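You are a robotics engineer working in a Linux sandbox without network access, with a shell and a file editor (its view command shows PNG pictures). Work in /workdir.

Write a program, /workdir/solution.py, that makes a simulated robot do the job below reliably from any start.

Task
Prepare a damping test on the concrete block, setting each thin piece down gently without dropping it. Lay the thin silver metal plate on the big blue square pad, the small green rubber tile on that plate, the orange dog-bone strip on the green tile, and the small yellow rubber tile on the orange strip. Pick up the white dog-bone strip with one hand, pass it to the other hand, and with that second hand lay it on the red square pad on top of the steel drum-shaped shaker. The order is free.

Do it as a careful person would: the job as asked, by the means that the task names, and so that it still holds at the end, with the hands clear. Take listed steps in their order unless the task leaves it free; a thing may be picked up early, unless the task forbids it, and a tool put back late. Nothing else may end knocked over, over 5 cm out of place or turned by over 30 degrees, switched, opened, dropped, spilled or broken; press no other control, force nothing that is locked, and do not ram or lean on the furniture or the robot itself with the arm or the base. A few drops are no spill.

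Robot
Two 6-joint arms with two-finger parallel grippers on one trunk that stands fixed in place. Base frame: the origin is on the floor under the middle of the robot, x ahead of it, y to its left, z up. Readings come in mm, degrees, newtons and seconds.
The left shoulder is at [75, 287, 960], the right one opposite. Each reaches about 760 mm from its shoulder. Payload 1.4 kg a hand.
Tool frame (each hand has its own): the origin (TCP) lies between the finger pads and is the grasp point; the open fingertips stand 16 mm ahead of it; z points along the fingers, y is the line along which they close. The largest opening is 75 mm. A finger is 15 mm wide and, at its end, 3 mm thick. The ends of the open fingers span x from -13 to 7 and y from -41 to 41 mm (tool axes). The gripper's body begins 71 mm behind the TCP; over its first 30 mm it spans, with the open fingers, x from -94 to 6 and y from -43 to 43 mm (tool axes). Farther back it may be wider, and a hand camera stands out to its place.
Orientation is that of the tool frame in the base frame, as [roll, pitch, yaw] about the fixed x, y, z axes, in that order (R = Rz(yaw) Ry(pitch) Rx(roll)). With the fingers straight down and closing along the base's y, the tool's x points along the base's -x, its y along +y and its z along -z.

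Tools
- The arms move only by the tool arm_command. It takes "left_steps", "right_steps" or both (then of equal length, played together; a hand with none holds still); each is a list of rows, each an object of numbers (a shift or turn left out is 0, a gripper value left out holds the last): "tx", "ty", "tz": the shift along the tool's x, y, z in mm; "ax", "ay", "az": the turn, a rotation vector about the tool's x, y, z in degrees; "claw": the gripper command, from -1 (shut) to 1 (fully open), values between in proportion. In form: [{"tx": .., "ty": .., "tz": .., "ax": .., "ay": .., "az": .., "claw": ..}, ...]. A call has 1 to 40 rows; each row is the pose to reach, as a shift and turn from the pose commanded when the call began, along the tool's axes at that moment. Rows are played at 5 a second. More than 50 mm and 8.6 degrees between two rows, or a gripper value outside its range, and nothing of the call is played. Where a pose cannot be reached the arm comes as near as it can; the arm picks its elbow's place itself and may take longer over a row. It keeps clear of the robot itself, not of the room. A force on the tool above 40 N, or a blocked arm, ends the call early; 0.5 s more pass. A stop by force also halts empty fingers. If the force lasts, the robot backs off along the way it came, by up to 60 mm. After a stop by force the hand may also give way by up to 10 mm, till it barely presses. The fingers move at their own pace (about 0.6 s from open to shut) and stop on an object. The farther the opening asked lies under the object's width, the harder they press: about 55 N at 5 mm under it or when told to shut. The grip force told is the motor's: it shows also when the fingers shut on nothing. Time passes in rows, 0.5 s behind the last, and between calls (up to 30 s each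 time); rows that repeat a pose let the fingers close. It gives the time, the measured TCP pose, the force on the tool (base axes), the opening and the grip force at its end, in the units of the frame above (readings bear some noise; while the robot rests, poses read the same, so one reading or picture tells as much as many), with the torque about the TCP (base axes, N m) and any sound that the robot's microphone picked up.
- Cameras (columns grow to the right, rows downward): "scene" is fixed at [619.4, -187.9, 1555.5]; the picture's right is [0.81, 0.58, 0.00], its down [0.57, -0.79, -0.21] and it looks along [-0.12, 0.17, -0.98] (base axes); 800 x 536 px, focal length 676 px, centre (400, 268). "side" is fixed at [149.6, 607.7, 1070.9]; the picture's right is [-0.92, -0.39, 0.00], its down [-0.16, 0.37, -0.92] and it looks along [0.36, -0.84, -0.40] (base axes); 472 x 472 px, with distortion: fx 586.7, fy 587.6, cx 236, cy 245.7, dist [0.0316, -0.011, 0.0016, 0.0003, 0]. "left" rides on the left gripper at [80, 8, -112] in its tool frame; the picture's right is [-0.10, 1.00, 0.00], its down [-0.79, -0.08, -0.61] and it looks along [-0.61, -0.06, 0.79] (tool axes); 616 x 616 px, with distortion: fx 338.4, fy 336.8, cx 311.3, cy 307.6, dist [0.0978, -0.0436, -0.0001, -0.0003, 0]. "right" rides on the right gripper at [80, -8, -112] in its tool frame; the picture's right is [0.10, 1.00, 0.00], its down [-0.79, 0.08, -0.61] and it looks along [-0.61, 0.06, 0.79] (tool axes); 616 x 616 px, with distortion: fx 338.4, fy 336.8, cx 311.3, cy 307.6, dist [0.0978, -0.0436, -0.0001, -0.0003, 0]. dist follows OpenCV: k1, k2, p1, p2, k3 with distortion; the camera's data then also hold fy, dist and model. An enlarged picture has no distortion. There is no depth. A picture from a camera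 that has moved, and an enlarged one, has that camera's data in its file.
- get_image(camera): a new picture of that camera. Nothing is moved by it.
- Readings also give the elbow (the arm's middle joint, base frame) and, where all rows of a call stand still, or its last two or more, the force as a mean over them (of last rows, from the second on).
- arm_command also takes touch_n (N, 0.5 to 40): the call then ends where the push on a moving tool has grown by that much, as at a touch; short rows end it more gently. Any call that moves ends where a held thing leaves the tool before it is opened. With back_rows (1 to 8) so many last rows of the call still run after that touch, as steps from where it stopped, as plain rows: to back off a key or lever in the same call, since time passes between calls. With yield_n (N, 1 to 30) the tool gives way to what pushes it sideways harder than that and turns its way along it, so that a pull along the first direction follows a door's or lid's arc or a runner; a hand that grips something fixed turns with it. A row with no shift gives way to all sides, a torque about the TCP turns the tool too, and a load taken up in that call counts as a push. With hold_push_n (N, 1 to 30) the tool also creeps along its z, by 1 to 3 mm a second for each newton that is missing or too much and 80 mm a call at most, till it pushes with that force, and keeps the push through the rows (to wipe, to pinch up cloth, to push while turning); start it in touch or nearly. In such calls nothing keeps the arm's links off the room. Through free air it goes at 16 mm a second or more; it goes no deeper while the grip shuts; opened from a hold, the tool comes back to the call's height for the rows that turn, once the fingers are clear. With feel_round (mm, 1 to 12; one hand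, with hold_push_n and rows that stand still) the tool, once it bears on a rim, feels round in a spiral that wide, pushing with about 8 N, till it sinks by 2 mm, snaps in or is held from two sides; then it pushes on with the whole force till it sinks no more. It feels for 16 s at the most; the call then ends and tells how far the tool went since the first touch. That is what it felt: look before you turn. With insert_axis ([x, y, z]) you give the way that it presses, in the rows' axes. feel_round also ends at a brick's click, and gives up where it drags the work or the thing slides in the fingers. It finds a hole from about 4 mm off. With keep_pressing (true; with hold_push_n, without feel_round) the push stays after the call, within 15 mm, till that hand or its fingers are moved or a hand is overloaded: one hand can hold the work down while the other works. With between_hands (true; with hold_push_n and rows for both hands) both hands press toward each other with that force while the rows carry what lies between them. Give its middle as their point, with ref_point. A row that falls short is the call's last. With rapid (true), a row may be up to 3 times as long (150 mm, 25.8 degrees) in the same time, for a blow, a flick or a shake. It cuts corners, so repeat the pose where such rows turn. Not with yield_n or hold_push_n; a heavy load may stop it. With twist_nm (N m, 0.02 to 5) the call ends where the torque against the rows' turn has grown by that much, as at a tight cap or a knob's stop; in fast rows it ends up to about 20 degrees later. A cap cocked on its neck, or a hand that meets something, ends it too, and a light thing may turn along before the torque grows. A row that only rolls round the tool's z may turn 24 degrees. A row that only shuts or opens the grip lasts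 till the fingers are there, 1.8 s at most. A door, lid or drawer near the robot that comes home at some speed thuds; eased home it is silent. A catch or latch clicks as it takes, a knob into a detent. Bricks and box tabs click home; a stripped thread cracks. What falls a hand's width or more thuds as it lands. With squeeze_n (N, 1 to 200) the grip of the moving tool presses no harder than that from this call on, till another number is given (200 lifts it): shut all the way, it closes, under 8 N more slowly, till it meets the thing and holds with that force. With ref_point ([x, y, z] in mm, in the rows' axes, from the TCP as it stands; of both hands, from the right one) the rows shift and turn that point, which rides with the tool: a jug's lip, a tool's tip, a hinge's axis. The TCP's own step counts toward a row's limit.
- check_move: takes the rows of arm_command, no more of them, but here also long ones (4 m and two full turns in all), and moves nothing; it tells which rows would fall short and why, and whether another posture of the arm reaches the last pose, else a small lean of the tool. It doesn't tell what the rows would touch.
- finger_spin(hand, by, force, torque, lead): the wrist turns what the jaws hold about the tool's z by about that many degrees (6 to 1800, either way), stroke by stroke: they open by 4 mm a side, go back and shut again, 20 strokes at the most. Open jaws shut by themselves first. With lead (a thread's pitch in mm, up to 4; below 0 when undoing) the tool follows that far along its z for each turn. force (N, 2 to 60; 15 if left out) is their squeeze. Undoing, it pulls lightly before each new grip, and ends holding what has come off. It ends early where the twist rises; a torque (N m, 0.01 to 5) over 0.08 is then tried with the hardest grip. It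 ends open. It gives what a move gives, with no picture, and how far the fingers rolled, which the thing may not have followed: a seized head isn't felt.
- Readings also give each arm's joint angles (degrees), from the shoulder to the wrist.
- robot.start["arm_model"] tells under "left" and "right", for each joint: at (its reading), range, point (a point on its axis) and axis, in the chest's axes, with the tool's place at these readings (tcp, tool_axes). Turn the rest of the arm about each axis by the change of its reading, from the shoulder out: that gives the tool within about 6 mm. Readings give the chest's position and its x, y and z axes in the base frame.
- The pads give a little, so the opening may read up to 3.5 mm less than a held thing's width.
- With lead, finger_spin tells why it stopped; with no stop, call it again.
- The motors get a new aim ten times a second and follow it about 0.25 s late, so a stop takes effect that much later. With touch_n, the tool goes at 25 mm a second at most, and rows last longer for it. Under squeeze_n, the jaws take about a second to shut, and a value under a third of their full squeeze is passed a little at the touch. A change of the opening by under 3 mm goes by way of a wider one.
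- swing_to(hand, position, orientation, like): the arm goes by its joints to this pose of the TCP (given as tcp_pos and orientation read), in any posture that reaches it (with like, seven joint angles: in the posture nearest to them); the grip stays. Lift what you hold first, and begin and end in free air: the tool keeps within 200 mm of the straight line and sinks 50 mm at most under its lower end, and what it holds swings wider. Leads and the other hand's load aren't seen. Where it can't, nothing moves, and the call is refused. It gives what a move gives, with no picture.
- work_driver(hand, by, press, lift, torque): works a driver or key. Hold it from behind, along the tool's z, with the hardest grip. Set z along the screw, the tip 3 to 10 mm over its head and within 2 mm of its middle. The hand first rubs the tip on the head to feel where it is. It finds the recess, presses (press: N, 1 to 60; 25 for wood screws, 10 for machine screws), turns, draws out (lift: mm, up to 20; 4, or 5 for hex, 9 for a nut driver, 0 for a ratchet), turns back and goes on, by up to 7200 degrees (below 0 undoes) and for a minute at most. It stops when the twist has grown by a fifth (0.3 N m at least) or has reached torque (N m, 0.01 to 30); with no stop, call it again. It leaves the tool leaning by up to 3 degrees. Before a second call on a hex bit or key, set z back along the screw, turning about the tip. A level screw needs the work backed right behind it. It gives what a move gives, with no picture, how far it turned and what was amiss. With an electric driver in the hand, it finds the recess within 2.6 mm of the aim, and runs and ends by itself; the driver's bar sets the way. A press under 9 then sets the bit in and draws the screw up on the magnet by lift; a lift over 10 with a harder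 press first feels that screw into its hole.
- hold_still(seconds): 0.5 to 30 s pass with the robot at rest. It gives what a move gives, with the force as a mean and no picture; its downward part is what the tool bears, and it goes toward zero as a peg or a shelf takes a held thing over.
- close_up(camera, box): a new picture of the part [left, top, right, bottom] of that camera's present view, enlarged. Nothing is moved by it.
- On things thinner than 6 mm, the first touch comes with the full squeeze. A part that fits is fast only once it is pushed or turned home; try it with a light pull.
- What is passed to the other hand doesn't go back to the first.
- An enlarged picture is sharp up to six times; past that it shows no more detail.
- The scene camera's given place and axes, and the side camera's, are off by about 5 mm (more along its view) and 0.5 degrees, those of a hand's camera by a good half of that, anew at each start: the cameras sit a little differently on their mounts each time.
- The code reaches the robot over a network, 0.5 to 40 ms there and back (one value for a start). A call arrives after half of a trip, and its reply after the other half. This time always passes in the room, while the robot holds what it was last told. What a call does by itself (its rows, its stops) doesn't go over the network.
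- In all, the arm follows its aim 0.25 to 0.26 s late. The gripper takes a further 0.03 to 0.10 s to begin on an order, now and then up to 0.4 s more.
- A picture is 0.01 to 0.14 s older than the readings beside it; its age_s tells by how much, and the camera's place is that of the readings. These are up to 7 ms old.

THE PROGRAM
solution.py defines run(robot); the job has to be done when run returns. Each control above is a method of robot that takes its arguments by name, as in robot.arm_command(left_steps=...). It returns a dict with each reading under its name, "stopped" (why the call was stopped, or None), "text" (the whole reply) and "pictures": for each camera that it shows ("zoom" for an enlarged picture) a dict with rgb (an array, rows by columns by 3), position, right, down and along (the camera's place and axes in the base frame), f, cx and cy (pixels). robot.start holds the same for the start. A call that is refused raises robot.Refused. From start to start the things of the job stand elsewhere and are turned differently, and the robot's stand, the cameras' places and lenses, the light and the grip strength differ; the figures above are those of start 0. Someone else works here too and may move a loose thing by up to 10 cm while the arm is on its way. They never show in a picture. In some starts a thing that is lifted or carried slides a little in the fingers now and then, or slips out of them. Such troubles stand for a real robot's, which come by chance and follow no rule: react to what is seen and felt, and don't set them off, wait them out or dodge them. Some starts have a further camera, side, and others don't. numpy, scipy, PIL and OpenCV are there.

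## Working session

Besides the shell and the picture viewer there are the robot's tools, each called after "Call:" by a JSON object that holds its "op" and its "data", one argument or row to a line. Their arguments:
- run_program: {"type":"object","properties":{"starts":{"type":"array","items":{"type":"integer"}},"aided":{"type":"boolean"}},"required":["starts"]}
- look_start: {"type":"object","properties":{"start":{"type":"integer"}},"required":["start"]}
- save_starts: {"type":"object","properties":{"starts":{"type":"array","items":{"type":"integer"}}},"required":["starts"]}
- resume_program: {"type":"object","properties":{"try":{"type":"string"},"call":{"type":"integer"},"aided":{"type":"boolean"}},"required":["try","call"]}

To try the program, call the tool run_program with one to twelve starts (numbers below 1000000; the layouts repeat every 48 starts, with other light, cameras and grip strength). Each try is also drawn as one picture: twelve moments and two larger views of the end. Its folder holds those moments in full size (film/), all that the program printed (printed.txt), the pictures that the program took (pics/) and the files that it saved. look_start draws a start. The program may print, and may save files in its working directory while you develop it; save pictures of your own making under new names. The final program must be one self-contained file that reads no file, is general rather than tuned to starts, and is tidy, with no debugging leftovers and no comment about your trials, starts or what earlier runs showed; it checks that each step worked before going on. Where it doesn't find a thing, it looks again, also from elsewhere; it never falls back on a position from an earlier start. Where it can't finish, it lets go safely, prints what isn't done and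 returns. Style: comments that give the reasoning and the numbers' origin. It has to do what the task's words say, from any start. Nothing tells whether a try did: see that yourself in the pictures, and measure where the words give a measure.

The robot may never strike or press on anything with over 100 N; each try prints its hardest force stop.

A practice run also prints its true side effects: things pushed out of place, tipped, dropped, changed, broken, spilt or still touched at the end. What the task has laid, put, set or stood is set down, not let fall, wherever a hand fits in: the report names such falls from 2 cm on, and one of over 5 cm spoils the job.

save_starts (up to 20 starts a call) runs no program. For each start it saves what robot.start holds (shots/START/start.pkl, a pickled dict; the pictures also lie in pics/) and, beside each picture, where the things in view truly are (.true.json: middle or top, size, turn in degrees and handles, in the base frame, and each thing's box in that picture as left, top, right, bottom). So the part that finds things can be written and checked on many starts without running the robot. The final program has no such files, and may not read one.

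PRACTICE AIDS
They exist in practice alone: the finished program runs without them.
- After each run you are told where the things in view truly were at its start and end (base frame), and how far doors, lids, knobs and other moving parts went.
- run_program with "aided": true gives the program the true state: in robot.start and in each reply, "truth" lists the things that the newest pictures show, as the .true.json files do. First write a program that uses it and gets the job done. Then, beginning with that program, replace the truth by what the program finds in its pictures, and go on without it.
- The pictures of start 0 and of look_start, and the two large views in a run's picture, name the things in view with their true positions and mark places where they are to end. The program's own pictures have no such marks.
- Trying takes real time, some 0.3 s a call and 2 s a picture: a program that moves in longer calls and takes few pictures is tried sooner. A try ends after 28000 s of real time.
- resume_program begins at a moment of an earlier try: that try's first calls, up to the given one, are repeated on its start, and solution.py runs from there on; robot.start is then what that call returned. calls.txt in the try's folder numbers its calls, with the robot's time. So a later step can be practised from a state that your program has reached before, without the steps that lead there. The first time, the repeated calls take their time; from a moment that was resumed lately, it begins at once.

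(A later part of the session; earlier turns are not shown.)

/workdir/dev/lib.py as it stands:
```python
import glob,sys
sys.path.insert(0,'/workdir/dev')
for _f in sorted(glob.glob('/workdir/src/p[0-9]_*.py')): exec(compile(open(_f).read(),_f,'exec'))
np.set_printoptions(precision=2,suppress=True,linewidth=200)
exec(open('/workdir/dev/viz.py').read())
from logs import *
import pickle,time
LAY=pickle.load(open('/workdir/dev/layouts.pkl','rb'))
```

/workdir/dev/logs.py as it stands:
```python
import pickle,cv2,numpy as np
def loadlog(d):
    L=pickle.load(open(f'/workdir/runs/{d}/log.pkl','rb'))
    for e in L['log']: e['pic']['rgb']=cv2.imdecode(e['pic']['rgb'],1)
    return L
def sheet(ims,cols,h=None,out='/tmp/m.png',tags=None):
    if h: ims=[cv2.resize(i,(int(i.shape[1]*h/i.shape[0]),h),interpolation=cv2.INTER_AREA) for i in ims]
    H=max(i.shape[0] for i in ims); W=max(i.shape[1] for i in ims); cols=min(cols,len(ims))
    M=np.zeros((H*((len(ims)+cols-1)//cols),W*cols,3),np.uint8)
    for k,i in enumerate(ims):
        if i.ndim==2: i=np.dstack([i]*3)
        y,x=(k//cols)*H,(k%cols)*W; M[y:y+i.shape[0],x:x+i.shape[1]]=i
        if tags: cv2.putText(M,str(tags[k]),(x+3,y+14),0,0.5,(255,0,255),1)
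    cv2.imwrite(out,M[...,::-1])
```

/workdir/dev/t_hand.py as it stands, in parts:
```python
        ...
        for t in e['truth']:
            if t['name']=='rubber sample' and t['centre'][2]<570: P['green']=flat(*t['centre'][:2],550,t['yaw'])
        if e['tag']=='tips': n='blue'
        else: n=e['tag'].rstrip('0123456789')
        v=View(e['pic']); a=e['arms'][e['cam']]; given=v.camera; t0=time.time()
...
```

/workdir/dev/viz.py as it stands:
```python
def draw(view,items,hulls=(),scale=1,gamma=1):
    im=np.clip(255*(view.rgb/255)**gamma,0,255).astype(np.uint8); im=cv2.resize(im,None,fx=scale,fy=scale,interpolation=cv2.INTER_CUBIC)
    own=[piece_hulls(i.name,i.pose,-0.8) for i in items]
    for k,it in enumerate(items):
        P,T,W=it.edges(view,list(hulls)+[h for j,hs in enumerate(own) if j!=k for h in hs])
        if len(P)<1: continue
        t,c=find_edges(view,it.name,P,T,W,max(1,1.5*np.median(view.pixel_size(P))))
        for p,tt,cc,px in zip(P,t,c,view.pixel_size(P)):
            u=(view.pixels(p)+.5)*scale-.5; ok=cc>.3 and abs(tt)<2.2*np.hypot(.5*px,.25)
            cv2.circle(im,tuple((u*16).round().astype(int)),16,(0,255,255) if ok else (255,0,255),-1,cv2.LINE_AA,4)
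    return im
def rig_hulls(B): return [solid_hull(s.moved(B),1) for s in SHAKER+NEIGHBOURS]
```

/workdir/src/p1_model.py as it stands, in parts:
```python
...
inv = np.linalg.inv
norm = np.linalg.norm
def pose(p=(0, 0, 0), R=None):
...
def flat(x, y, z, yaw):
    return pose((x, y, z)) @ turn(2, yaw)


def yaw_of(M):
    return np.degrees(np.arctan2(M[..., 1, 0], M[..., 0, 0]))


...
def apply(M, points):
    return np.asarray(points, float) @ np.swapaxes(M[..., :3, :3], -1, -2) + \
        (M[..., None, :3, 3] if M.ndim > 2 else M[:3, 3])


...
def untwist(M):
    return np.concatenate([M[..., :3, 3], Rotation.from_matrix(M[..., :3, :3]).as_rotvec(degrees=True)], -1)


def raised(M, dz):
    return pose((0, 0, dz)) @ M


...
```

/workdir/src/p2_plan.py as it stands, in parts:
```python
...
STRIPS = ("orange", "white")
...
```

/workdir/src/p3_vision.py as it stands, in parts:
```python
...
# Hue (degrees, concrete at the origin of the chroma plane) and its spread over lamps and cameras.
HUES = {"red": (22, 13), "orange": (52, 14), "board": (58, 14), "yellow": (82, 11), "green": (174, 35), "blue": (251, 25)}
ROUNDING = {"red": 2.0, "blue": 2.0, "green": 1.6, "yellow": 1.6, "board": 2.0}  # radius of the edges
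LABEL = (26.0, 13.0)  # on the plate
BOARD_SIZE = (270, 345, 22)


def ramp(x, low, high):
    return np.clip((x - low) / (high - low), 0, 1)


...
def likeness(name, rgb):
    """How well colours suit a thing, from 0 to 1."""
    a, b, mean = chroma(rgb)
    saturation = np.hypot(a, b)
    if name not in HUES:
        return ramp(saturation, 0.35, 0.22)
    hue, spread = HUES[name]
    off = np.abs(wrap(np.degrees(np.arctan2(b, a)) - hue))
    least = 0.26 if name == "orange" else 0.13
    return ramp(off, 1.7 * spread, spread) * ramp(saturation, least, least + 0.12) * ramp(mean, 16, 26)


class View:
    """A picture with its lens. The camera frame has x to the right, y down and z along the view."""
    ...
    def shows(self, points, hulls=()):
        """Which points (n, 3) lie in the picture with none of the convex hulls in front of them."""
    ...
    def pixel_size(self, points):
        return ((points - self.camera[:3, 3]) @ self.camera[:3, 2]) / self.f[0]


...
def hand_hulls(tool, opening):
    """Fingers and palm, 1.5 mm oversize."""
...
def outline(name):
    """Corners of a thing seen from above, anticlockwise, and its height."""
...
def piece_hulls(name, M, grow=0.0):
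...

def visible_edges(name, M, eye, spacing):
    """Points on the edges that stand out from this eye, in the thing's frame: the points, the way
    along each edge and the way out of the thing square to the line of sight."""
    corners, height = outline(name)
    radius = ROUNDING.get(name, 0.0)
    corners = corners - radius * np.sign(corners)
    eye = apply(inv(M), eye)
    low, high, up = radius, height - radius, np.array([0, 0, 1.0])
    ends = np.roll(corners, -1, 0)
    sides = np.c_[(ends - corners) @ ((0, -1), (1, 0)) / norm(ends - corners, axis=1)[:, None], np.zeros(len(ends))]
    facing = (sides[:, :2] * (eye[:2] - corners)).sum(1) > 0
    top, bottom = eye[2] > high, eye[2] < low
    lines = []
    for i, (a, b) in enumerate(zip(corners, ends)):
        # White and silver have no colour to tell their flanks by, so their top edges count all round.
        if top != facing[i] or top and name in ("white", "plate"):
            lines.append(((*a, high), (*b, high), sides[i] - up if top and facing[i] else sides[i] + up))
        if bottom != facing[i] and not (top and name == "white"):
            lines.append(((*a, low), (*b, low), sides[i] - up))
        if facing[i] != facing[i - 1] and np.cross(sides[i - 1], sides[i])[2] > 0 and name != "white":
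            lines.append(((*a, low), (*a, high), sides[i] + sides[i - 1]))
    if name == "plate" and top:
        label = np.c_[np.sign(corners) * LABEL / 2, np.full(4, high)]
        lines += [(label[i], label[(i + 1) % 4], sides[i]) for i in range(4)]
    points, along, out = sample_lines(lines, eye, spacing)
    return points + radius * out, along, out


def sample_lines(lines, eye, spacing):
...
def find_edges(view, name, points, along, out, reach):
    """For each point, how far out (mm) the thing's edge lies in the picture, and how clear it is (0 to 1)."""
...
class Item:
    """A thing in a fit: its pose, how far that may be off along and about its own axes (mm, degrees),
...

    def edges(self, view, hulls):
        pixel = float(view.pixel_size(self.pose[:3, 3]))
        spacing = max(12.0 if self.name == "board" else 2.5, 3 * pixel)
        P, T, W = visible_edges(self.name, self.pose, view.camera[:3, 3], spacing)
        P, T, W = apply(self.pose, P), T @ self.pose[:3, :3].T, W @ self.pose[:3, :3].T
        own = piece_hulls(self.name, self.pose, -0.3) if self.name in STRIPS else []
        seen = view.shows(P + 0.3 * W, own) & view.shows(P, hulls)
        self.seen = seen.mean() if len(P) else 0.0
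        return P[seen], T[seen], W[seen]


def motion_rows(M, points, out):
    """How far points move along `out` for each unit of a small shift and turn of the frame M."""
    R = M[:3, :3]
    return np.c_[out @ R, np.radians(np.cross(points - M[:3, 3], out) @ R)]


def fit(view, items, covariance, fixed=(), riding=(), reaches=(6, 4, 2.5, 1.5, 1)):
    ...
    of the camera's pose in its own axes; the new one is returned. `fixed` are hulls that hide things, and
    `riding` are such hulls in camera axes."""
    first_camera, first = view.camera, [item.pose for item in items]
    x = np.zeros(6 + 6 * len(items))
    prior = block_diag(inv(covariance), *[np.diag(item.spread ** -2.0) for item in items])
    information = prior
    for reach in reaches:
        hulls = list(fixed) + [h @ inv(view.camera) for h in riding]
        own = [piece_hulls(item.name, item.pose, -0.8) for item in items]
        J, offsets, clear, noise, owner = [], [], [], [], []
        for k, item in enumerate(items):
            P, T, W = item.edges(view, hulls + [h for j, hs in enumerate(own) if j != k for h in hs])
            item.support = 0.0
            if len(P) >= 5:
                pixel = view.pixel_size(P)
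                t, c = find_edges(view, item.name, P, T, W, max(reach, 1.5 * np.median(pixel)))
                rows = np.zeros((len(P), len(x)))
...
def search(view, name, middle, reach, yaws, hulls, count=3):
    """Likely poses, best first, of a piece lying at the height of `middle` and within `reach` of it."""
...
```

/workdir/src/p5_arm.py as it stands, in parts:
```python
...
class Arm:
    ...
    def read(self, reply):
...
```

View /tmp/m.png

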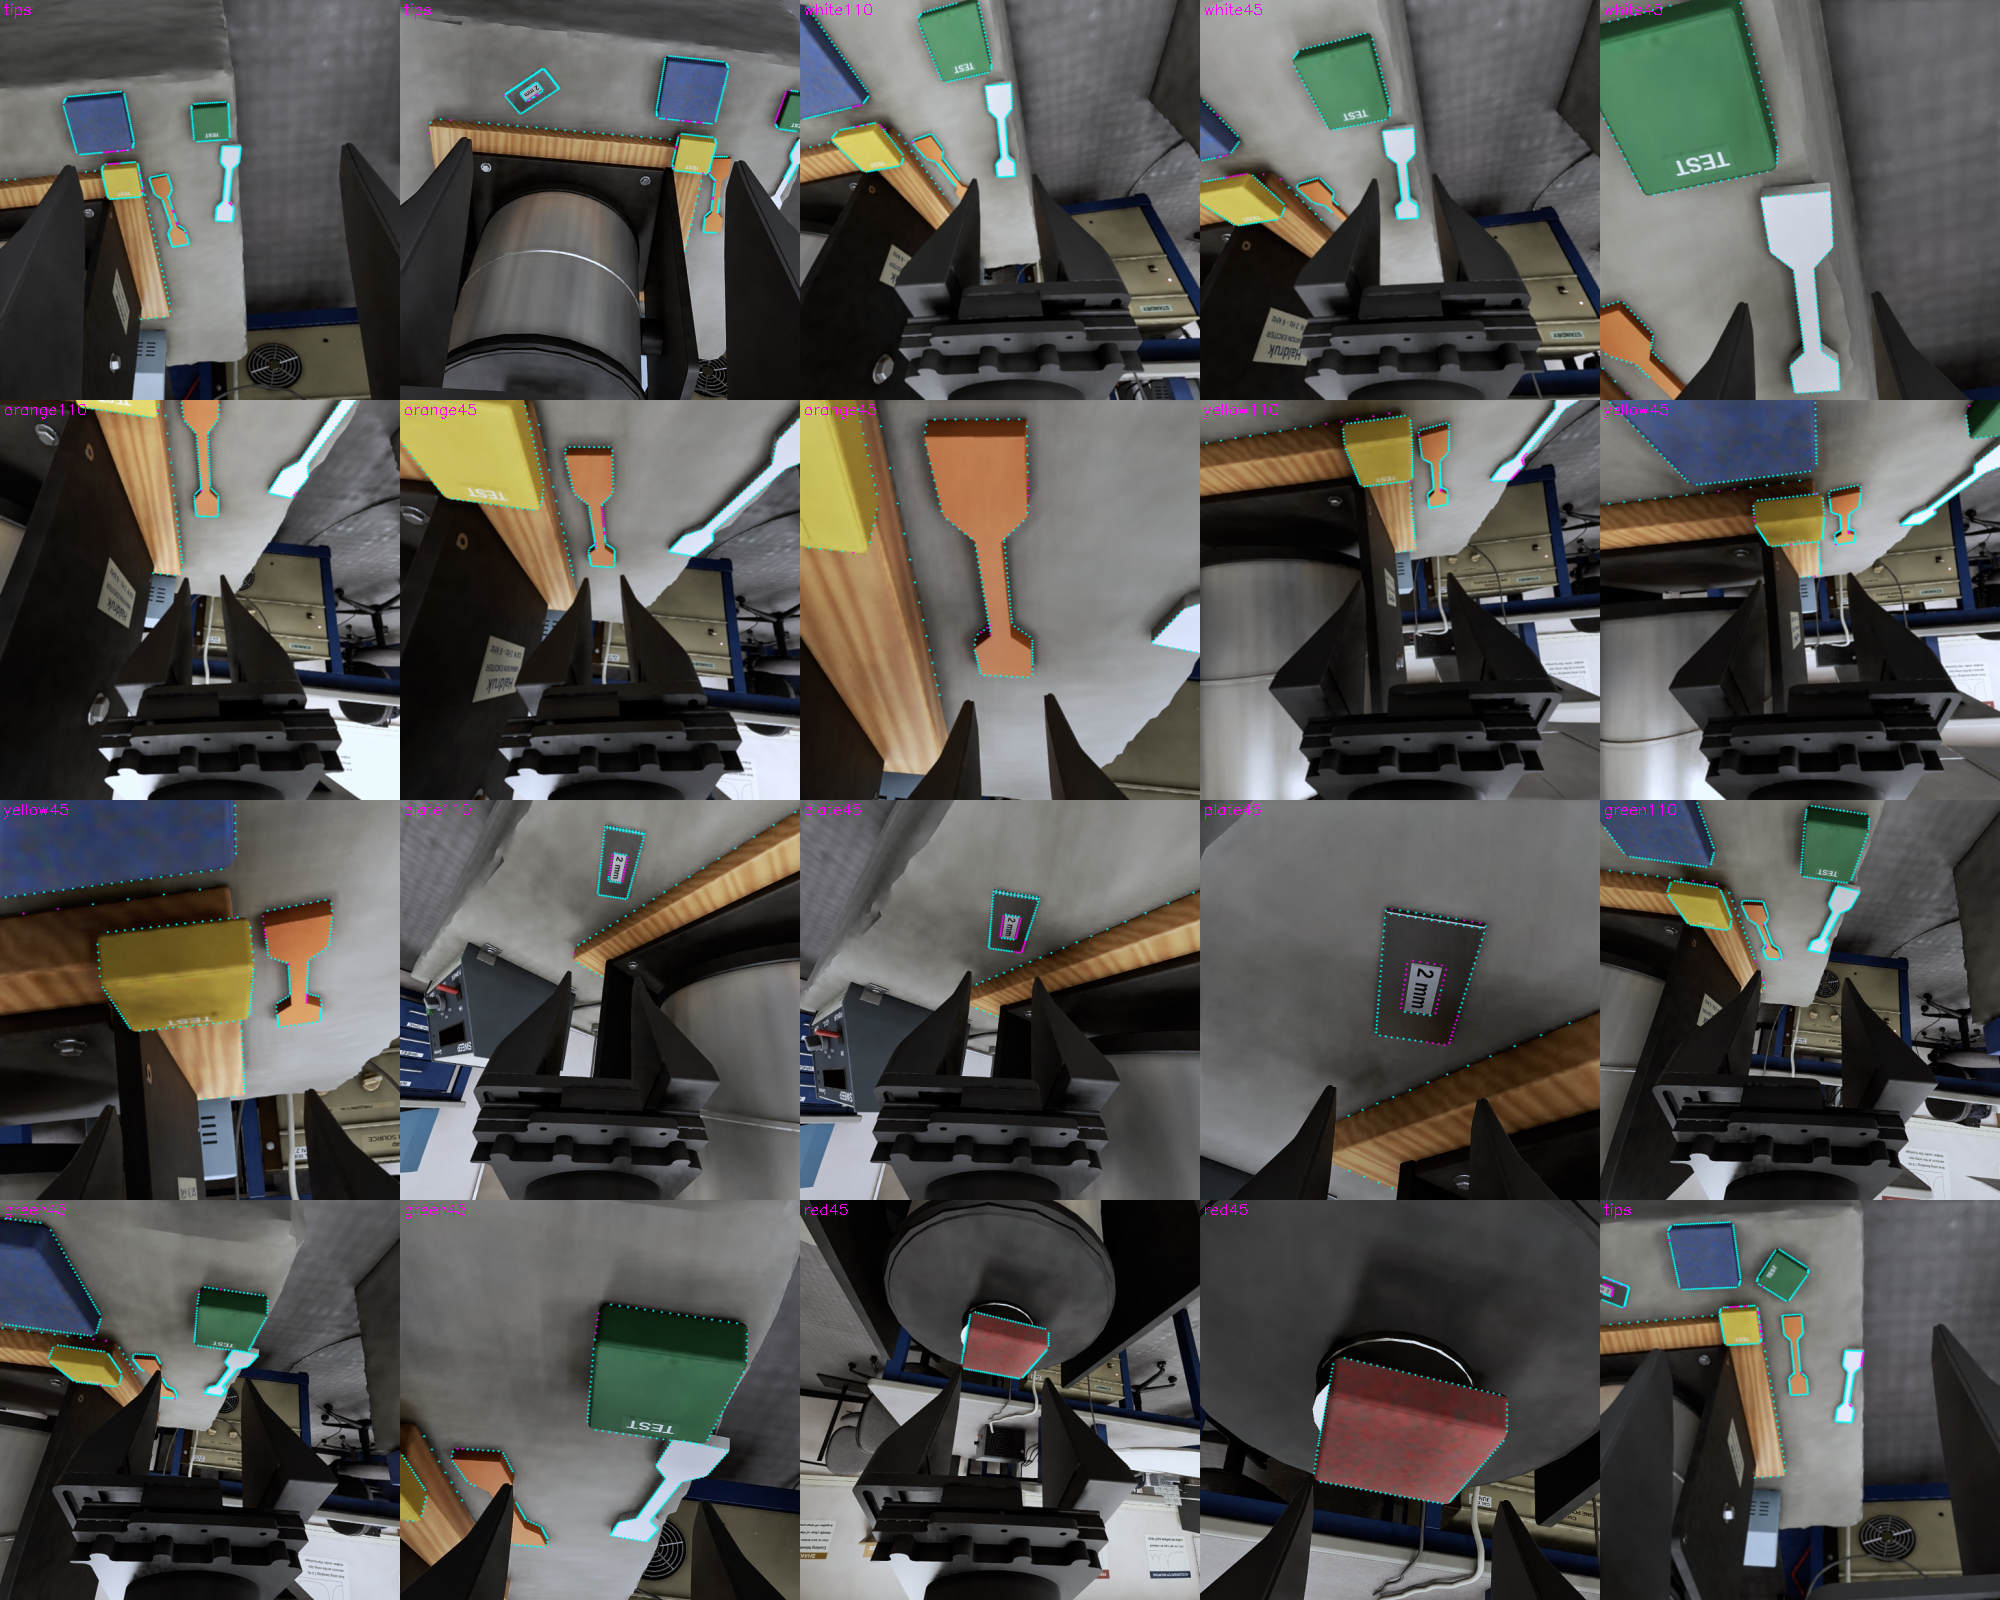

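```bash
cd /workdir/dev; cat > t_dims.py <<'E'
from lib import *
import collections
acc=collections.defaultdict(list)
for run in ['007_start0','007_start3','007_start7','007_start12']:
    L=loadlog(run); B,P=LAY[L['layout']]; P=dict(P)
    for e in L['log'][1:]:
        for t in e['truth']:
            if t['name']=='rubber sample' and t['centre'][2]<570: P['green']=flat(*t['centre'][:2],550,t['yaw'])
        if e['tag']=='tips' : continue
        n=e['tag'].rstrip('0123456789')
        v=View(e['pic']); a=e['arms'][e['cam']]; given=v.camera
        riding=hand_hulls(inv(given)@a['reading'],a['opening']); rig=rig_hulls(B)
        f=search(v,n,P[n][:3,3],45,yaw_of(P[n])+np.arange(-12,13,3),rig+[h@inv(given) for h in riding]+(piece_hulls('board',raised(B,550)) if n=='orange' else []))
        v.camera=P[n]@inv(f[0][1])@v.camera
        items=[Item(k,M,(.4,.4,0,0,0,.4)) for k,M in P.items()]+[Item('board',raised(B,550),(2,2,0,0,0,.5))]
        C=fit(v,items,np.diag([15,15,15,4,4,4.])**2,rig,riding,(10,8,6,4,2.5,1.5,1))
        own=[piece_hulls(i.name,i.pose,-0.8) for i in items]
        for k,it in enumerate(items):
            Pp,T,W=it.edges(v,rig+[h@inv(v.camera) for h in riding]+[h for j,hs in enumerate(own) if j!=k for h in hs])
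            if len(Pp)<8 or np.median(v.pixel_size(Pp))>0.7: continue
            t,c=find_edges(v,it.name,Pp,T,W,2.0); l=apply(inv(it.pose),Pp); lt=T@it.pose[:3,:3]; h=outline(it.name)[1]
            for p,d,tt,cc in zip(l,lt,t,c):
                if cc<.3: continue
                kind='vert' if abs(d[2])>.5 else ('top' if p[2]>h/2 else 'bot')+('X' if abs(d[0])>.9 else 'Y' if abs(d[1])>.9 else 'D')
                if it.name=='plate' and abs(p[0])<20 and abs(p[1])<10: kind='label'+kind[-1]
                if it.name in STRIPS and abs(p[0])<26: kind+='neck'
                acc[it.name,kind].append(tt)
            if it.name=='board' and it.support>.8 and it.seen>.1: acc['boardpose','x'].append(untwist(inv(raised(B,550))@it.pose))
for k in sorted(acc):
    if k[0]=='boardpose': print(np.median(acc[k],0)); continue
    print(k,len(acc[k]),np.percentile(acc[k],[10,50,90]))
E
python3 t_dims.py
```

```text
Traceback (most recent call last):
  File "/workdir/dev/t_dims.py", line 14, in <module>
    v.camera=P[n]@inv(f[0][1])@v.camera
                      ~^^^
IndexError: list index out of range
```

```bash
cd /workdir/dev; python3 t_hand.py 007_start7 007_start12; sed -i 's/^        v.camera=P\[n\]@inv/        if not f: continue\n        v.camera=P[n]@inv/' t_dims.py; python3 t_dims.py
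```

```text
start7 l tips       [0.85 0.5  0.48] d [-6.  -4.9 13.7 -0.9  0.5  0.5] dq [-0.8  0.1 -3.2  2.8 -1.  -1.3] sd [3.9 3.1 1.1 0.3 0.3 0.2] bl0.9 gr1.0 ye0.9 wh1.0 or1.0 bo0.9 0.2 0.6
start7 r tips       [0.59 0.55 0.32] d [ 5.6  7.1 -3.3  0.2 -3.4  0.5] dq [ 1.5 -1.   1.4 -3.4 -1.5  0.9] sd [1.6 2.1 1.1 0.2 0.1 0.1] pl1.0 bl0.9 gr0.8 re1.0 ye0.9 wh1.0 or1.0 bo0.8 0.2 0.7
start7 l white110   [0.72 0.34 0.33] d [-1.2  5.5  8.2 -0.9  0.2  0. ] dq [ 0.9 -1.9  1.9  0.1 -1.   0.8] sd [1.1 1.4 0.6 0.3 0.2 0.1] bl1.0 gr1.0 ye1.0 wh1.0 or1.0 bo1.0 0.1 0.4
start7 l white45    [0.54 0.25 0.21] d [-0.9  6.2  8.3 -0.9  0.3 -0. ] dq [ 1.  -2.   2.3 -0.1 -1.   0.9] sd [1.3 1.3 0.7 0.3 0.3 0.1] bl1.0 gr1.0 ye1.0 wh1.0 or1.0 bo0.8 0.1 0.4
start7 l white45    [0.45 0.26 0.22] d [-0.3  5.4  7.7 -0.9  0.4 -0.3] dq [ 1.  -1.7  1.5  0.4 -1.1  1.1] sd [1.6 1.3 0.9 0.3 0.4 0.1] gr1.0 wh1.0 or1.0 0.1 0.3
start7 l orange110  [0.61 0.34 0.29] d [-7.1  1.8  6.7 -0.9  0.7 -0.1] dq [ 0.1 -2.5  3.5 -0.8 -1.1 -0.2] sd [2.2 1.4 0.7 0.3 0.4 0.5] ye1.0 wh1.0 or0.9 bo0.9 0.1 0.3
start7 l orange45   [0.49 0.28 0.24] d [-7.2  3.2  6.2 -1.5  0.7 -0.2] dq [ 0.4 -3.1  5.3 -2.4 -1.7 -0. ] sd [1.  0.7 0.4 0.2 0.3 0.2] ye0.9 wh1.0 or0.8 bo0.9 0.1 0.3
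007_start7 orange45 none
start7 l yellow110  [0.65 0.49 0.31] d [-9.5  1.3  3.1 -1.1  0.7 -0.4] dq [-0.3 -1.9  3.  -0.9 -1.1 -0.8] sd [1.6 1.2 0.9 0.2 0.3 0.4] ye1.0 or1.0 bo0.7 0.1 0.3
start7 l yellow45   [0.74 0.51 0.46] d [-8.6  1.2  2.9 -0.9  1.  -0.5] dq [-0.2 -1.7  2.8 -0.7 -1.2 -0.7] sd [0.8 0.5 0.5 0.1 0.2 0.2] bl1.0 gr1.0 ye1.0 wh1.0 or0.9 bo0.5 0.1 0.4
start7 l yellow45   [0.74 0.49 0.47] d [-9.1  1.4  3.  -1.   0.7 -0.5] dq [-0.3 -1.8  3.2 -1.2 -1.1 -0.7] sd [0.9 0.6 0.5 0.1 0.2 0.2] bl1.0 ye1.0 wh1.0 or0.9 bo0.7 0.1 0.5
start7 r plate110   [0.91 0.47 0.46] d [ 1.3  9.   4.  -0.3 -2.3  0.8] dq [ 1.8 -1.1  1.4 -2.2 -1.2  1. ] sd [5.2 2.2 0.9 0.4 1.  0.7] pl0.9 bl0.7 gr0.7 ye0.4 bo1.0 0.2 0.3
start7 r plate45    [0.96 0.64 0.5 ] d [ 0.6  8.1  3.7 -0.5 -2.2  0.8] dq [ 1.8 -1.   1.6 -2.5 -1.3  1. ] sd [4.1 2.9 0.8 0.8 1.1 0.7] pl1.0 bl0.5 bo1.0 0.2 0.3
start7 r plate45    [0.91 0.64 0.62] d [ 1.4  8.4  4.1 -0.7 -1.9  0.4] dq [ 1.8 -0.8  0.9 -1.5 -1.4  1.4] sd [5.8 3.6 0.7 1.  1.5 1.1] pl0.8 0.2 0.2
start7 r green110   [0.76 0.35 0.29] d [ 1.6 11.   2.1  0.6 -3.2  0.1] dq [ 1.5 -0.6  1.1 -3.2 -2.2  0.7] sd [1.  1.2 0.8 0.3 0.2 0.2] bl1.0 gr0.8 ye0.9 wh1.0 or1.0 0.1 0.4
start7 r green45    [0.72 0.38 0.31] d [ 1.9  9.7  1.   0.5 -3.1 -0. ] dq [ 1.3 -0.5  1.1 -3.2 -2.1  0.7] sd [0.7 0.7 0.6 0.2 0.2 0.1] bl1.0 gr0.7 ye0.8 wh1.0 or1.0 0.1 0.4
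start7 r green45    [0.71 0.38 0.28] d [ 4.6  8.9  1.5  1.  -1.9  0.5] dq [ 0.6  0.1 -0.4 -1.7 -0.6 -0.1] sd [1.9 1.2 0.7 0.3 0.5 0.4] bl0.9 gr0.8 wh1.0 0.1 0.3
start7 r red45      [0.7  0.61 0.41] d [ 0.7  6.5  7.9 -0.8 -4.   0.1] dq [ 1.3 -5.   8.1 -6.8 -2.1  0.3] sd [2.5 1.8 0.7 0.4 0.6 0.5] re1.0 0.1 0.2
start7 r red45      [0.72 0.49 0.44] d [-0.9  6.4  5.3 -0.7 -3.8 -0.2] dq [ 1.3 -5.6  9.7 -7.6 -2.2  0.7] sd [2.1 1.4 0.6 0.3 0.5 0.4] re1.0 0.2 0.3
start12 l tips       [0.31 0.27 0.24] d [ 1.   3.9  1.7  3.3 -0.9 -3.9] dq [-1.6  0.7 -1.2  1.1  3.3  2.3] sd [4.  3.3 1.2 0.3 0.3 0.2] bl1.0 gr1.0 ye0.9 wh1.0 or1.0 bo0.9 0.1 0.4
start12 r tips       [0.89 0.53 0.5 ] d [-7.9  2.6  1.7 -1.  -0.5  2.9] dq [ 2.1 -0.2 -0.2  0.7 -1.1 -0.8] sd [4.1 3.9 1.1 0.3 0.3 0.1] pl0.9 bl1.0 gr1.0 ye0.8 or1.0 bo0.9 0.1 0.4
start12 l white110   [0.76 0.41 0.38] d [-2.9 -3.  -2.7  3.8  0.6 -2.2] dq [-1.3  1.  -1.7  2.   2.7  2.5] sd [2.6 1.9 0.7 0.4 0.4 0.6] wh1.0 or1.0 bo1.0 0.1 0.3
start12 l white45    [0.65 0.4  0.4 ] d [-2.9 -3.9 -2.3  4.1  0.7 -2.2] dq [-1.5  1.3 -2.7  2.8  3.   2.4] sd [1.6 1.3 0.9 0.3 0.4 0.5] wh1.0 or1.0 0.1 0.3
start12 l white45    [0.57 0.4  0.39] d [-2.  -3.7 -2.6  3.9  0.4 -2.3] dq [-1.4  1.2 -2.3  2.1  2.8  2.6] sd [1.7 1.2 1.  0.3 0.4 0.4] wh1.0 or1.0 0.1 0.3
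start12 l orange110  [0.89 0.47 0.43] d [-1.9  0.6 -0.9  3.9  0.3 -2.9] dq [-1.2  1.4 -2.7  2.7  3.1  2.5] sd [1.6 1.7 0.5 0.4 0.3 0.3] gr0.7 ye1.0 wh1.0 or1.0 bo0.9 0.1 0.3
start12 l orange45   [0.79 0.41 0.4 ] d [-1.6  0.1  0.2  4.1  0.3 -2.9] dq [-1.3  1.5 -3.4  3.3  3.3  2.4] sd [1.  1.2 0.5 0.3 0.3 0.3] gr1.0 ye0.9 wh1.0 or1.0 bo0.9 0.1 0.4
start12 l orange45   [0.79 0.4  0.37] d [-1.7  0.2  0.5  3.9  0.3 -2.9] dq [-1.3  1.4 -3.1  3.1  3.1  2.5] sd [1.3 1.2 0.7 0.3 0.3 0.3] ye1.0 wh1.0 or1.0 0.2 0.5
start12 l yellow110  [0.61 0.54 0.3 ] d [ 0.1  1.  -0.3  4.9 -0.2 -0.3] dq [-1.2  0.7 -1.9  2.5  3.6  2.6] sd [1.3 1.  1.1 0.2 0.2 0.3] ye1.0 wh1.0 or1.0 bo1.0 0.1 0.3
start12 l yellow45   [0.73 0.59 0.49] d [-0.7  0.3 -0.7  5.2 -0.1 -0.3] dq [-1.4  0.7 -2.2  3.1  4.   2.5] sd [0.8 0.6 0.6 0.2 0.2 0.2] ye0.9 wh0.9 or1.0 bo0.7 0.1 0.5
start12 l yellow45   [0.74 0.58 0.47] d [-1.   0.5 -0.6  5.1 -0.2 -0.4] dq [-1.4  0.6 -1.9  2.7  3.8  2.6] sd [0.9 0.6 0.6 0.1 0.2 0.2] ye1.0 wh1.0 or0.9 bo0.8 0.1 0.3
start12 r plate110   [0.94 0.29 0.28] d [-2.2 -4.3  1.1 -1.1  0.4  3. ] dq [ 0.  -0.3  0.3  0.9 -0.5 -3.1] sd [1.1 1.3 0.7 0.3 0.2 0.2] pl0.8 bl0.7 gr0.7 bo0.8 0.2 0.3
start12 r plate45    [0.77 0.33 0.3 ] d [-1.2 -4.3 -0.1 -0.9 -0.7  3. ] dq [ 0.  -0.6  1.6 -1.2 -0.6 -3.1] sd [1.4 1.3 0.7 0.4 0.3 0.2] pl0.8 bl0.7 gr0.8 bo0.9 0.2 0.3
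start12 r plate45    [0.9  0.34 0.27] d [-0.5 -4.6 -0.9  0.1 -0.1  3.3] dq [-0.5 -0.2  0.9 -0.6  0.7 -3.8] sd [3.3 2.2 0.8 0.6 0.9 0.8] pl0.8 0.2 0.3
start12 r green110   [0.9  0.42 0.4 ] d [-0.6 -7.1 -5.2 -1.9 -0.6  2.9] dq [-0.1 -0.   1.3 -0.7 -0.3 -3.5] sd [1.6 1.  0.8 0.2 0.3 0.3] gr1.0 ye0.9 wh0.9 or1.0 bo0.9 0.1 0.4
start12 r green45    [0.89 0.44 0.42] d [-1.  -8.1 -5.6 -1.9 -0.6  2.9] dq [-0.1 -0.3  1.9 -1.2 -0.4 -3.5] sd [1.2 0.6 0.8 0.1 0.3 0.2] gr0.9 ye0.7 wh1.0 or0.9 0.1 0.5
start12 r green45    [0.9  0.44 0.43] d [-0.7 -8.3 -6.1 -1.5 -0.7  2.9] dq [-0.2 -0.4  2.5 -1.9 -0.1 -3.6] sd [1.3 0.6 0.7 0.1 0.3 0.3] gr1.0 ye0.8 or0.9 0.1 0.6
start12 r red45      [0.74 0.57 0.54] d [-5.8 -3.4 -3.7 -1.7 -1.   2.8] dq [ 0.  -4.   8.3 -4.7  0.4 -3.4] sd [2.7 1.6 0.8 0.4 0.7 0.4] re1.0 0.2 0.4
start12 r red45      [0.76 0.57 0.53] d [-6.4 -2.3 -3.8 -2.1 -0.9  2.5] dq [ 0.3 -3.8  7.8 -4.2 -0.3 -3.1] sd [2.2 1.3 0.7 0.3 0.6 0.3] re1.0 0.2 0.5
('blue', 'botX') 118 [-0.58 -0.12  0.09]
('blue', 'botY') 138 [-0.2  -0.09  0.03]
('blue', 'topX') 304 [-0.58 -0.12  0.01]
('blue', 'topY') 318 [-0.41 -0.06  0.03]
('blue', 'vert') 88 [-0.3  -0.08  0.04]
('board', 'botX') 77 [-0.3  -0.06  0.37]
('board', 'botY') 135 [-0.43 -0.08  0.31]
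('board', 'topX') 69 [-0.2  -0.02  0.28]
('board', 'topY') 7 [0.12 0.25 0.36]
[ 0.27 -0.3   0.    0.    0.    0.06]
('green', 'botX') 163 [-0.3  -0.06  0.01]
('green', 'botY') 113 [-0.07 -0.02  0.03]
('green', 'topX') 412 [-0.32 -0.05  0.12]
('green', 'topY') 483 [-0.19 -0.03  0.18]
('green', 'vert') 156 [-0.41 -0.12  0.1 ]
('orange', 'botD') 239 [-0.39 -0.16  0.09]
('orange', 'botX') 324 [-0.3  -0.14  0.02]
('orange', 'botXneck') 495 [-0.4  -0.16  0.  ]
('orange', 'botY') 182 [-0.27 -0.1  -0.01]
('orange', 'topD') 194 [-0.18 -0.04  0.09]
('orange', 'topX') 473 [-0.29 -0.1   0.07]
('orange', 'topXneck') 437 [-0.27 -0.1   0.04]
('orange', 'topY') 214 [-0.27 -0.11  0.02]
('orange', 'vert') 172 [-0.45 -0.09  0.11]
('plate', 'botX') 24 [-0.06  0.04  0.1 ]
('plate', 'botY') 144 [-1.14 -0.24 -0.06]
('plate', 'labelX') 234 [-1.53 -1.35 -0.42]
('plate', 'labelY') 116 [-1.01 -0.43  0.03]
('plate', 'topX') 567 [-0.15 -0.    0.13]
('plate', 'topY') 281 [-0.15  0.11  0.8 ]
('plate', 'vert') 23 [-0.43 -0.08  0.41]
('red', 'botX') 201 [-0.26 -0.04  0.23]
('red', 'botY') 130 [-0.1   0.01  0.28]
('red', 'topX') 208 [-0.12 -0.02  0.1 ]
('red', 'topY') 281 [-0.16 -0.02  0.26]
('red', 'vert') 92 [0.02 0.18 0.3 ]
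('white', 'topD') 390 [0.   0.22 0.6 ]
('white', 'topX') 681 [-0.03  0.08  0.32]
('white', 'topXneck') 813 [0.04 0.16 0.35]
('white', 'topY') 325 [-0.04  0.06  0.21]
('yellow', 'botX') 347 [-0.49 -0.16 -0.03]
('yellow', 'botY') 298 [-0.36 -0.09  0.09]
('yellow', 'topX') 495 [-0.3  -0.07  0.29]
('yellow', 'topY') 633 [-0.22 -0.01  0.17]
('yellow', 'vert') 273 [-0.39 -0.06  0.15]
```

View /tmp/m.png

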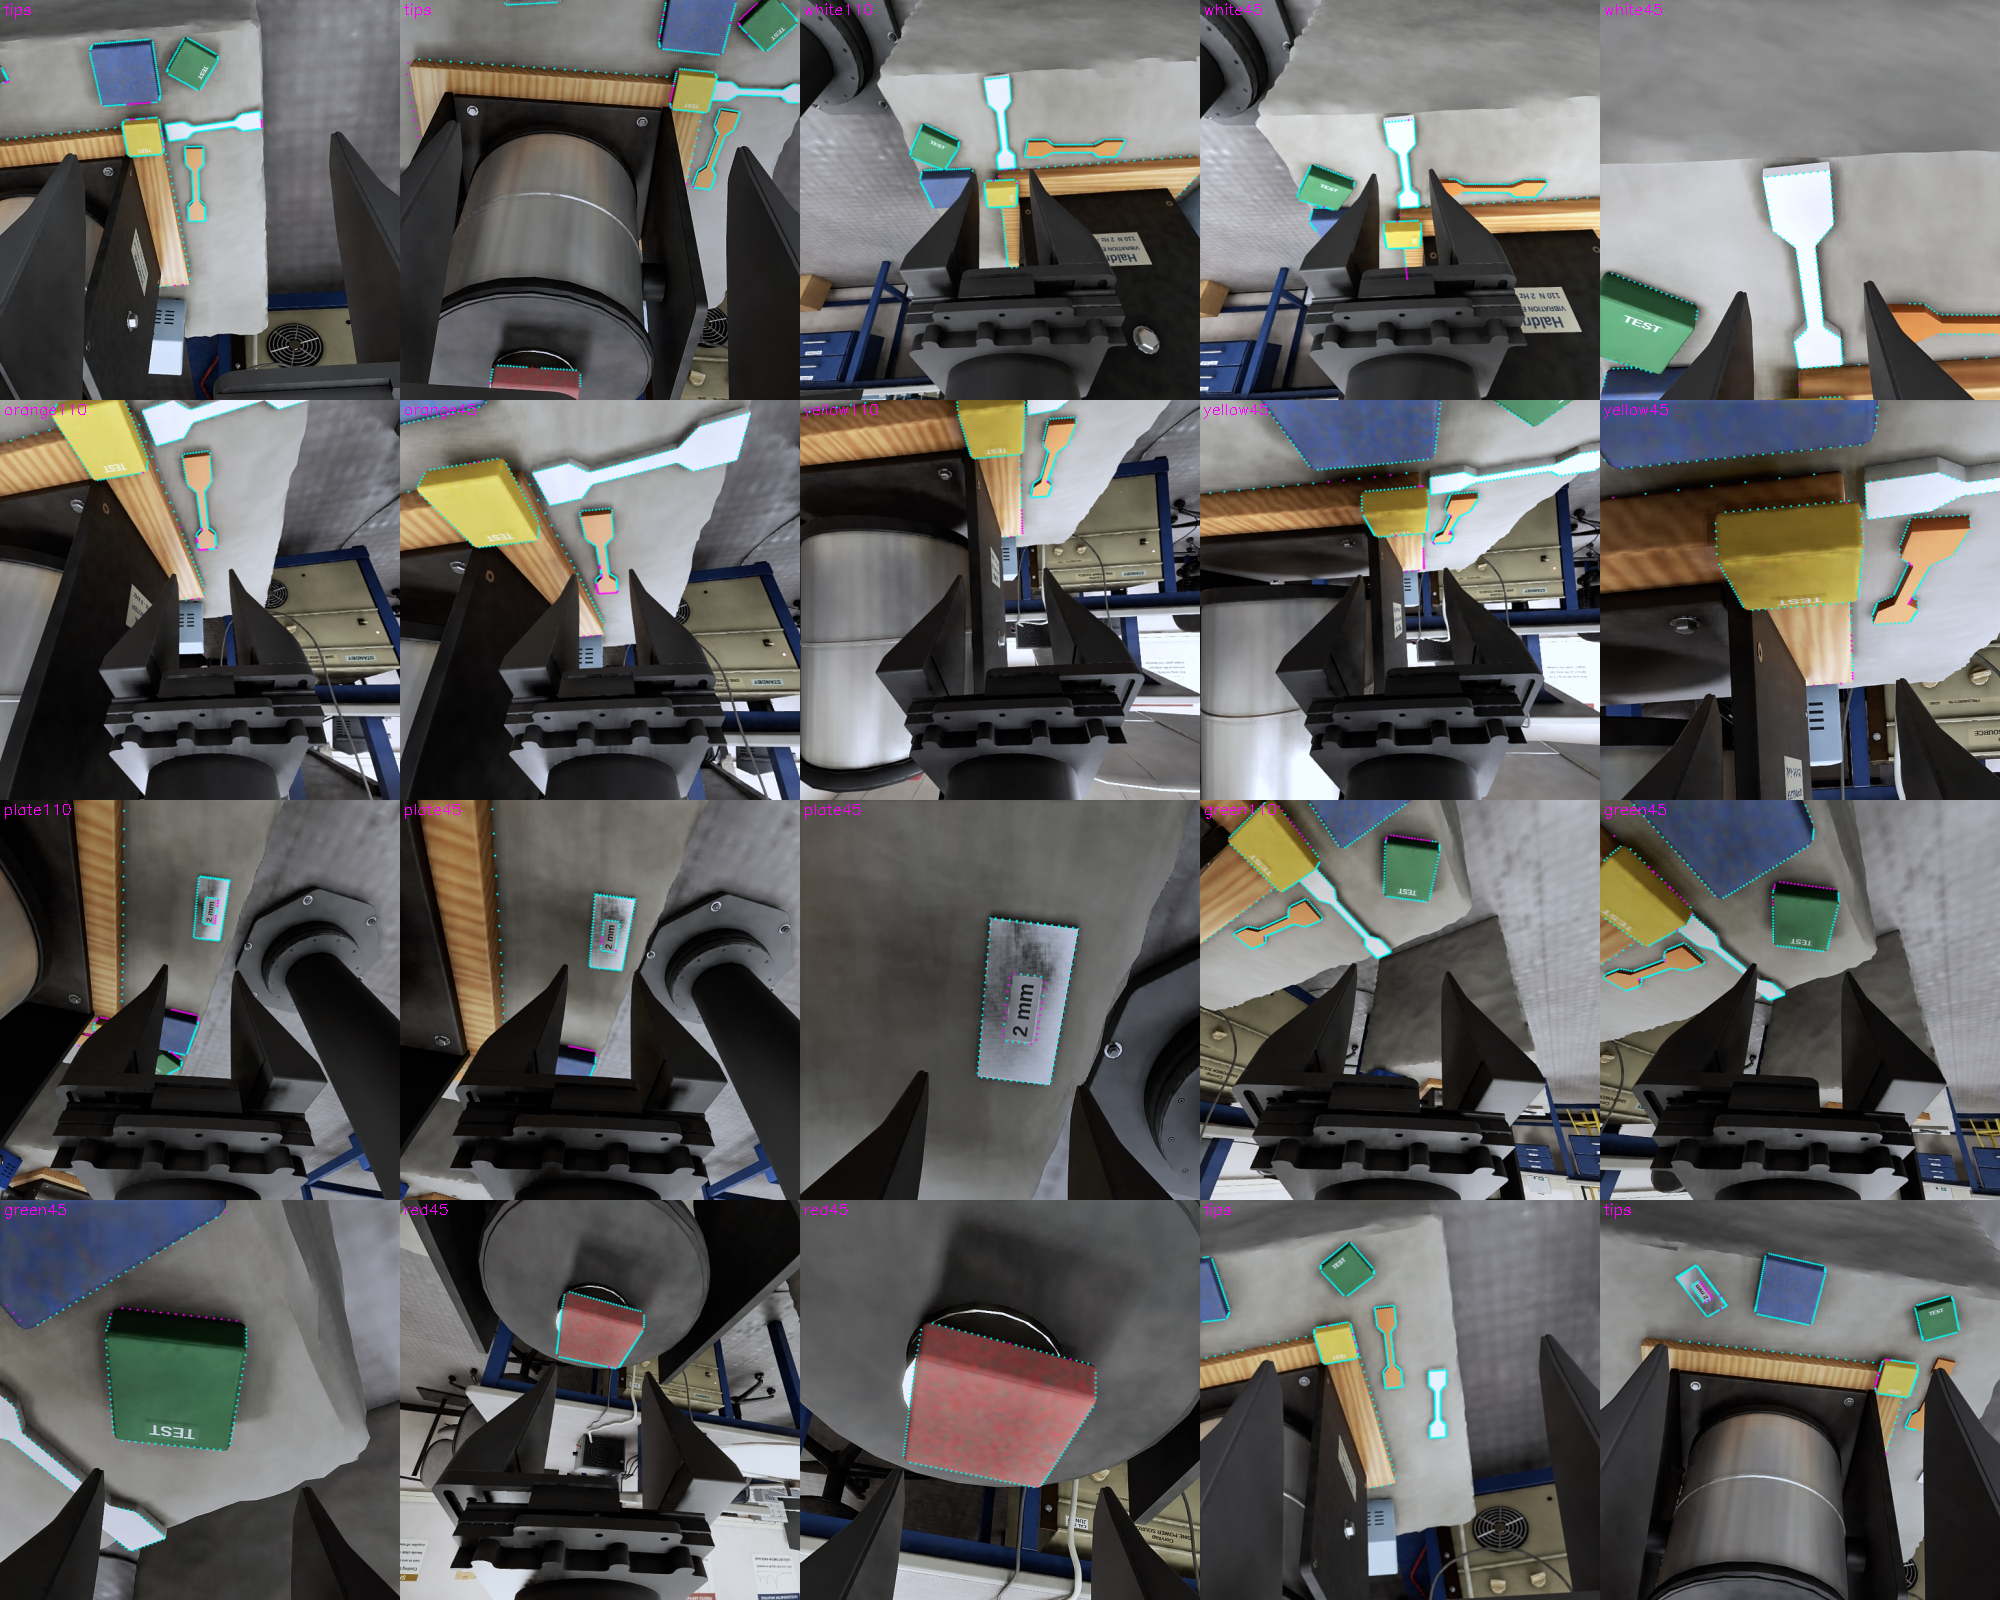

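```bash
cd /workdir; python3 - <<'E'
s=open('src/p3_vision.py').read()
s=s.replace("LABEL = (26.0, 13.0)","LABEL = (25.0, 10.4)")
s=s.replace('''    least = 0.26 if name == "orange" else 0.13
    return ramp(off, 1.7 * spread, spread) * ramp(saturation, least, least + 0.12) * ramp(mean, 16, 26)
''','''    like = ramp(off, 1.7 * spread, spread) * ramp(saturation, 0.13, 0.27)
    return like + (np.maximum(like, 0.45) - like) * ramp(mean, 30, 18)  # deep shade could be any colour
''')
s=s.replace('"orange": (52, 14)','"orange": (54, 15)')
s=s.replace('''    def edges(self, view, hulls):
        pixel = float(view.pixel_size(self.pose[:3, 3]))
        spacing = max(12.0 if self.name == "board" else 2.5, 3 * pixel)
        P, T, W = visible_edges(self.name, self.pose, view.camera[:3, 3], spacing)
''','''    def model(self, eye, spacing):
        return visible_edges(self.name, eye, max(spacing, 12.0 if self.name == "board" else 2.5))

    def edges(self, view, hulls):
        P, T, W = self.model(apply(inv(self.pose), view.camera[:3, 3]), 3 * float(view.pixel_size(self.pose[:3, 3])))
''')
s=s.replace("def visible_edges(name, M, eye, spacing):","def visible_edges(name, eye, spacing):").replace("    eye = apply(inv(M), eye)\n    low,","    low,")
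s=s.replace('''def motion_rows(''','''class Fingers(Item):
    """The open fingers as their own camera sees them; they tell how that camera sits on its mount."""

    def __init__(self, tool, opening, spread):
        super().__init__("finger", tool, (spread, spread, spread, 0.2, 0.2, 0.2), True)
        self.opening = opening

    def model(self, eye, spacing):
        lines = []
        for s in (-1, 1):
            corners = (FINGER_SILHOUETTE + (0, self.opening / 2, 0)) * (1, s, 1)
            ways = ((0, s, 0), (0, s, 0), (1, 0, 1), (0, -s, 0), (0, -s, 0))
            lines += zip(corners, corners[1:], ways)
        return [np.vstack(parts) for parts in zip(*(sample_lines([line], eye, 0.6 if k % 5 == 2 else 1.5) for k, line in enumerate(lines)))]


def motion_rows(''')
s=s.replace('''BOARD_SIZE = (270, 345, 22)
''','''BOARD_SIZE = (270, 345, 22)
# A finger's outline as its hand's camera sees it (tool axes, y from the gripping face): up the outer
# side, over the tip and down the inner side.
FINGER_SILHOUETTE = np.array([(6, 14, -22), (6, 8, -6), (6, 2.5, 16), (5.5, 0, 16), (-4, 0, 16), (-25, 0, -8)])
''')
s=s.replace("own = [piece_hulls(item.name, item.pose, -0.8) for item in items]","own = [[] if item.name == \"finger\" else piece_hulls(item.name, item.pose, -0.8) for item in items]")
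open('src/p3_vision.py','w').write(s)
s=open('dev/viz.py').read()
s=s.replace("own=[piece_hulls(i.name,i.pose,-0.8) for i in items]","own=[[] if i.name=='finger' else piece_hulls(i.name,i.pose,-0.8) for i in items]")
open('dev/viz.py','w').write(s)
E
cat > dev/t_fing.py <<'E'
from lib import *
import lib
from scipy.optimize import least_squares
D=[]
for run in ['007_start0','007_start3','007_start7','007_start12']:
    for e in loadlog(run)['log'][1:]:
        if e['zoom']:
            v=View(e['pic']); a=e['arms'][e['cam']]; v.camera=inv(a['reading'])@v.camera; D.append((run+e['cam'],v,a['opening']))
keys=sorted({d[0] for d in D}); m={k:np.zeros(3) for k in keys}
S=lib.FINGER_SILHOUETTE
def edges(v,w,mm):
    it=Fingers(pose(mm),w,3); return it.edges(v,[])
# coarse start
for k in keys:
    best=None
    for dx in range(-6,7,3):
        for dy in range(-6,7,3):
            sc=0
            for kk,v,w in D:
                if kk==k and w<50:
                    P,T,W=edges(v,w,np.array([dx*.8,dy,dx*.6])); t,c=find_edges(v,'finger',P,T,W,3); sc+=(c*np.exp(-t*t/4)).sum()
            if not best or sc>best[0]: best=(sc,np.array([dx*.8,dy,dx*.6]))
    m[k]=best[1]
S0=S.copy()
for it,reach in enumerate((4,3,2,1.5,1,1,.7,.7)):
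    obs=[]
    for k,v,w in D:
        eye=v.camera[:3,3]
        for s in(-1,1):
            C=(S+(0,w/2,0))*(1,s,1)+m[k]; ways=((0,s,0),(0,s,0),(1,0,1),(0,-s,0),(0,-s,0))
            for j in range(5):
                P,T,W=sample_lines([(C[j],C[j+1],ways[j])],eye,.5 if j==2 else 1.5); ok=v.shows(P)
                if ok.sum()<1: continue
                P,T,W=P[ok],T[ok],W[ok]; t,c=find_edges(v,'finger',P,T,W,reach); ok=c>.5
                if ok.any(): obs.append((k,s,j,w,eye,(P+t[:,None]*W)[ok]))
    def res(x):
        Sx=x[:18].reshape(6,3); o=[]
        for k,s,j,w,eye,Q in obs:
            C=(Sx+(0,w/2,0))*(1,s,1)+x[18+3*keys.index(k):][:3]; n=np.cross(C[j]-eye,C[j+1]-eye); o.append((Q-eye)@n/norm(n)/0.2)
        sg=np.array([(1,5,1),(1,5,6),(1.5,1,.1),(1.5,.1,.1),(2,.1,.1),(5,.5,1)])
        return np.r_[np.concatenate(o),((Sx-S0)/sg).ravel()*3,x[18:]/3*3]
    r=least_squares(res,np.r_[S.ravel(),np.concatenate([m[k] for k in keys])],loss='soft_l1',max_nfev=8)
    S[:]=r.x[:18].reshape(6,3); m={k:r.x[18+3*i:][:3] for i,k in enumerate(keys)}
    print(reach,len(r.fun),np.percentile(abs(r.fun)*.2,[50,90]))
print(S); print(m); print(np.mean(list(m.values()),0))
ims=[draw(v,[Fingers(pose(m[k]),w,3)],scale=2,gamma=.6)[820:,300:940] for k,v,w in D if w<50][:12]; sheet(ims,3)
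pickle.dump(m,open('/tmp/mounts.pkl','wb'))
E
cd dev; python3 t_fing.py
```

```text
4 2896 [0.24 1.58]
3 2969 [0.2  0.78]
2 2906 [0.17 0.58]
1.5 2871 [0.16 0.55]
1 2824 [0.15 0.51]
1 2818 [0.15 0.49]
0.7 2741 [0.15 0.45]
0.7 2753 [0.15 0.45]
[[  6.55  11.67 -22.  ]
 [  5.65   7.63 -10.47]
 [  6.09   2.57  16.01]
 [  5.39   0.06  16.  ]
 [ -5.4    0.04  15.99]
 [-25.14   0.02  -8.  ]]
{'007_start0left': array([-2.69,  0.81,  0.13]), '007_start0right': array([-2.14,  0.57,  1.29]), '007_start12left': array([-0.15,  1.97, -0.96]), '007_start12right': array([-3.34,  0.09, -1.86]), '007_start3left': array([ 2.6 , -1.01,  0.83]), '007_start3right': array([ 2.23,  1.77, -6.56]), '007_start7left': array([-3.53,  0.48,  7.72]), '007_start7right': array([ 4.53, -1.78, -3.07])}
[-0.31  0.36 -0.31]
```

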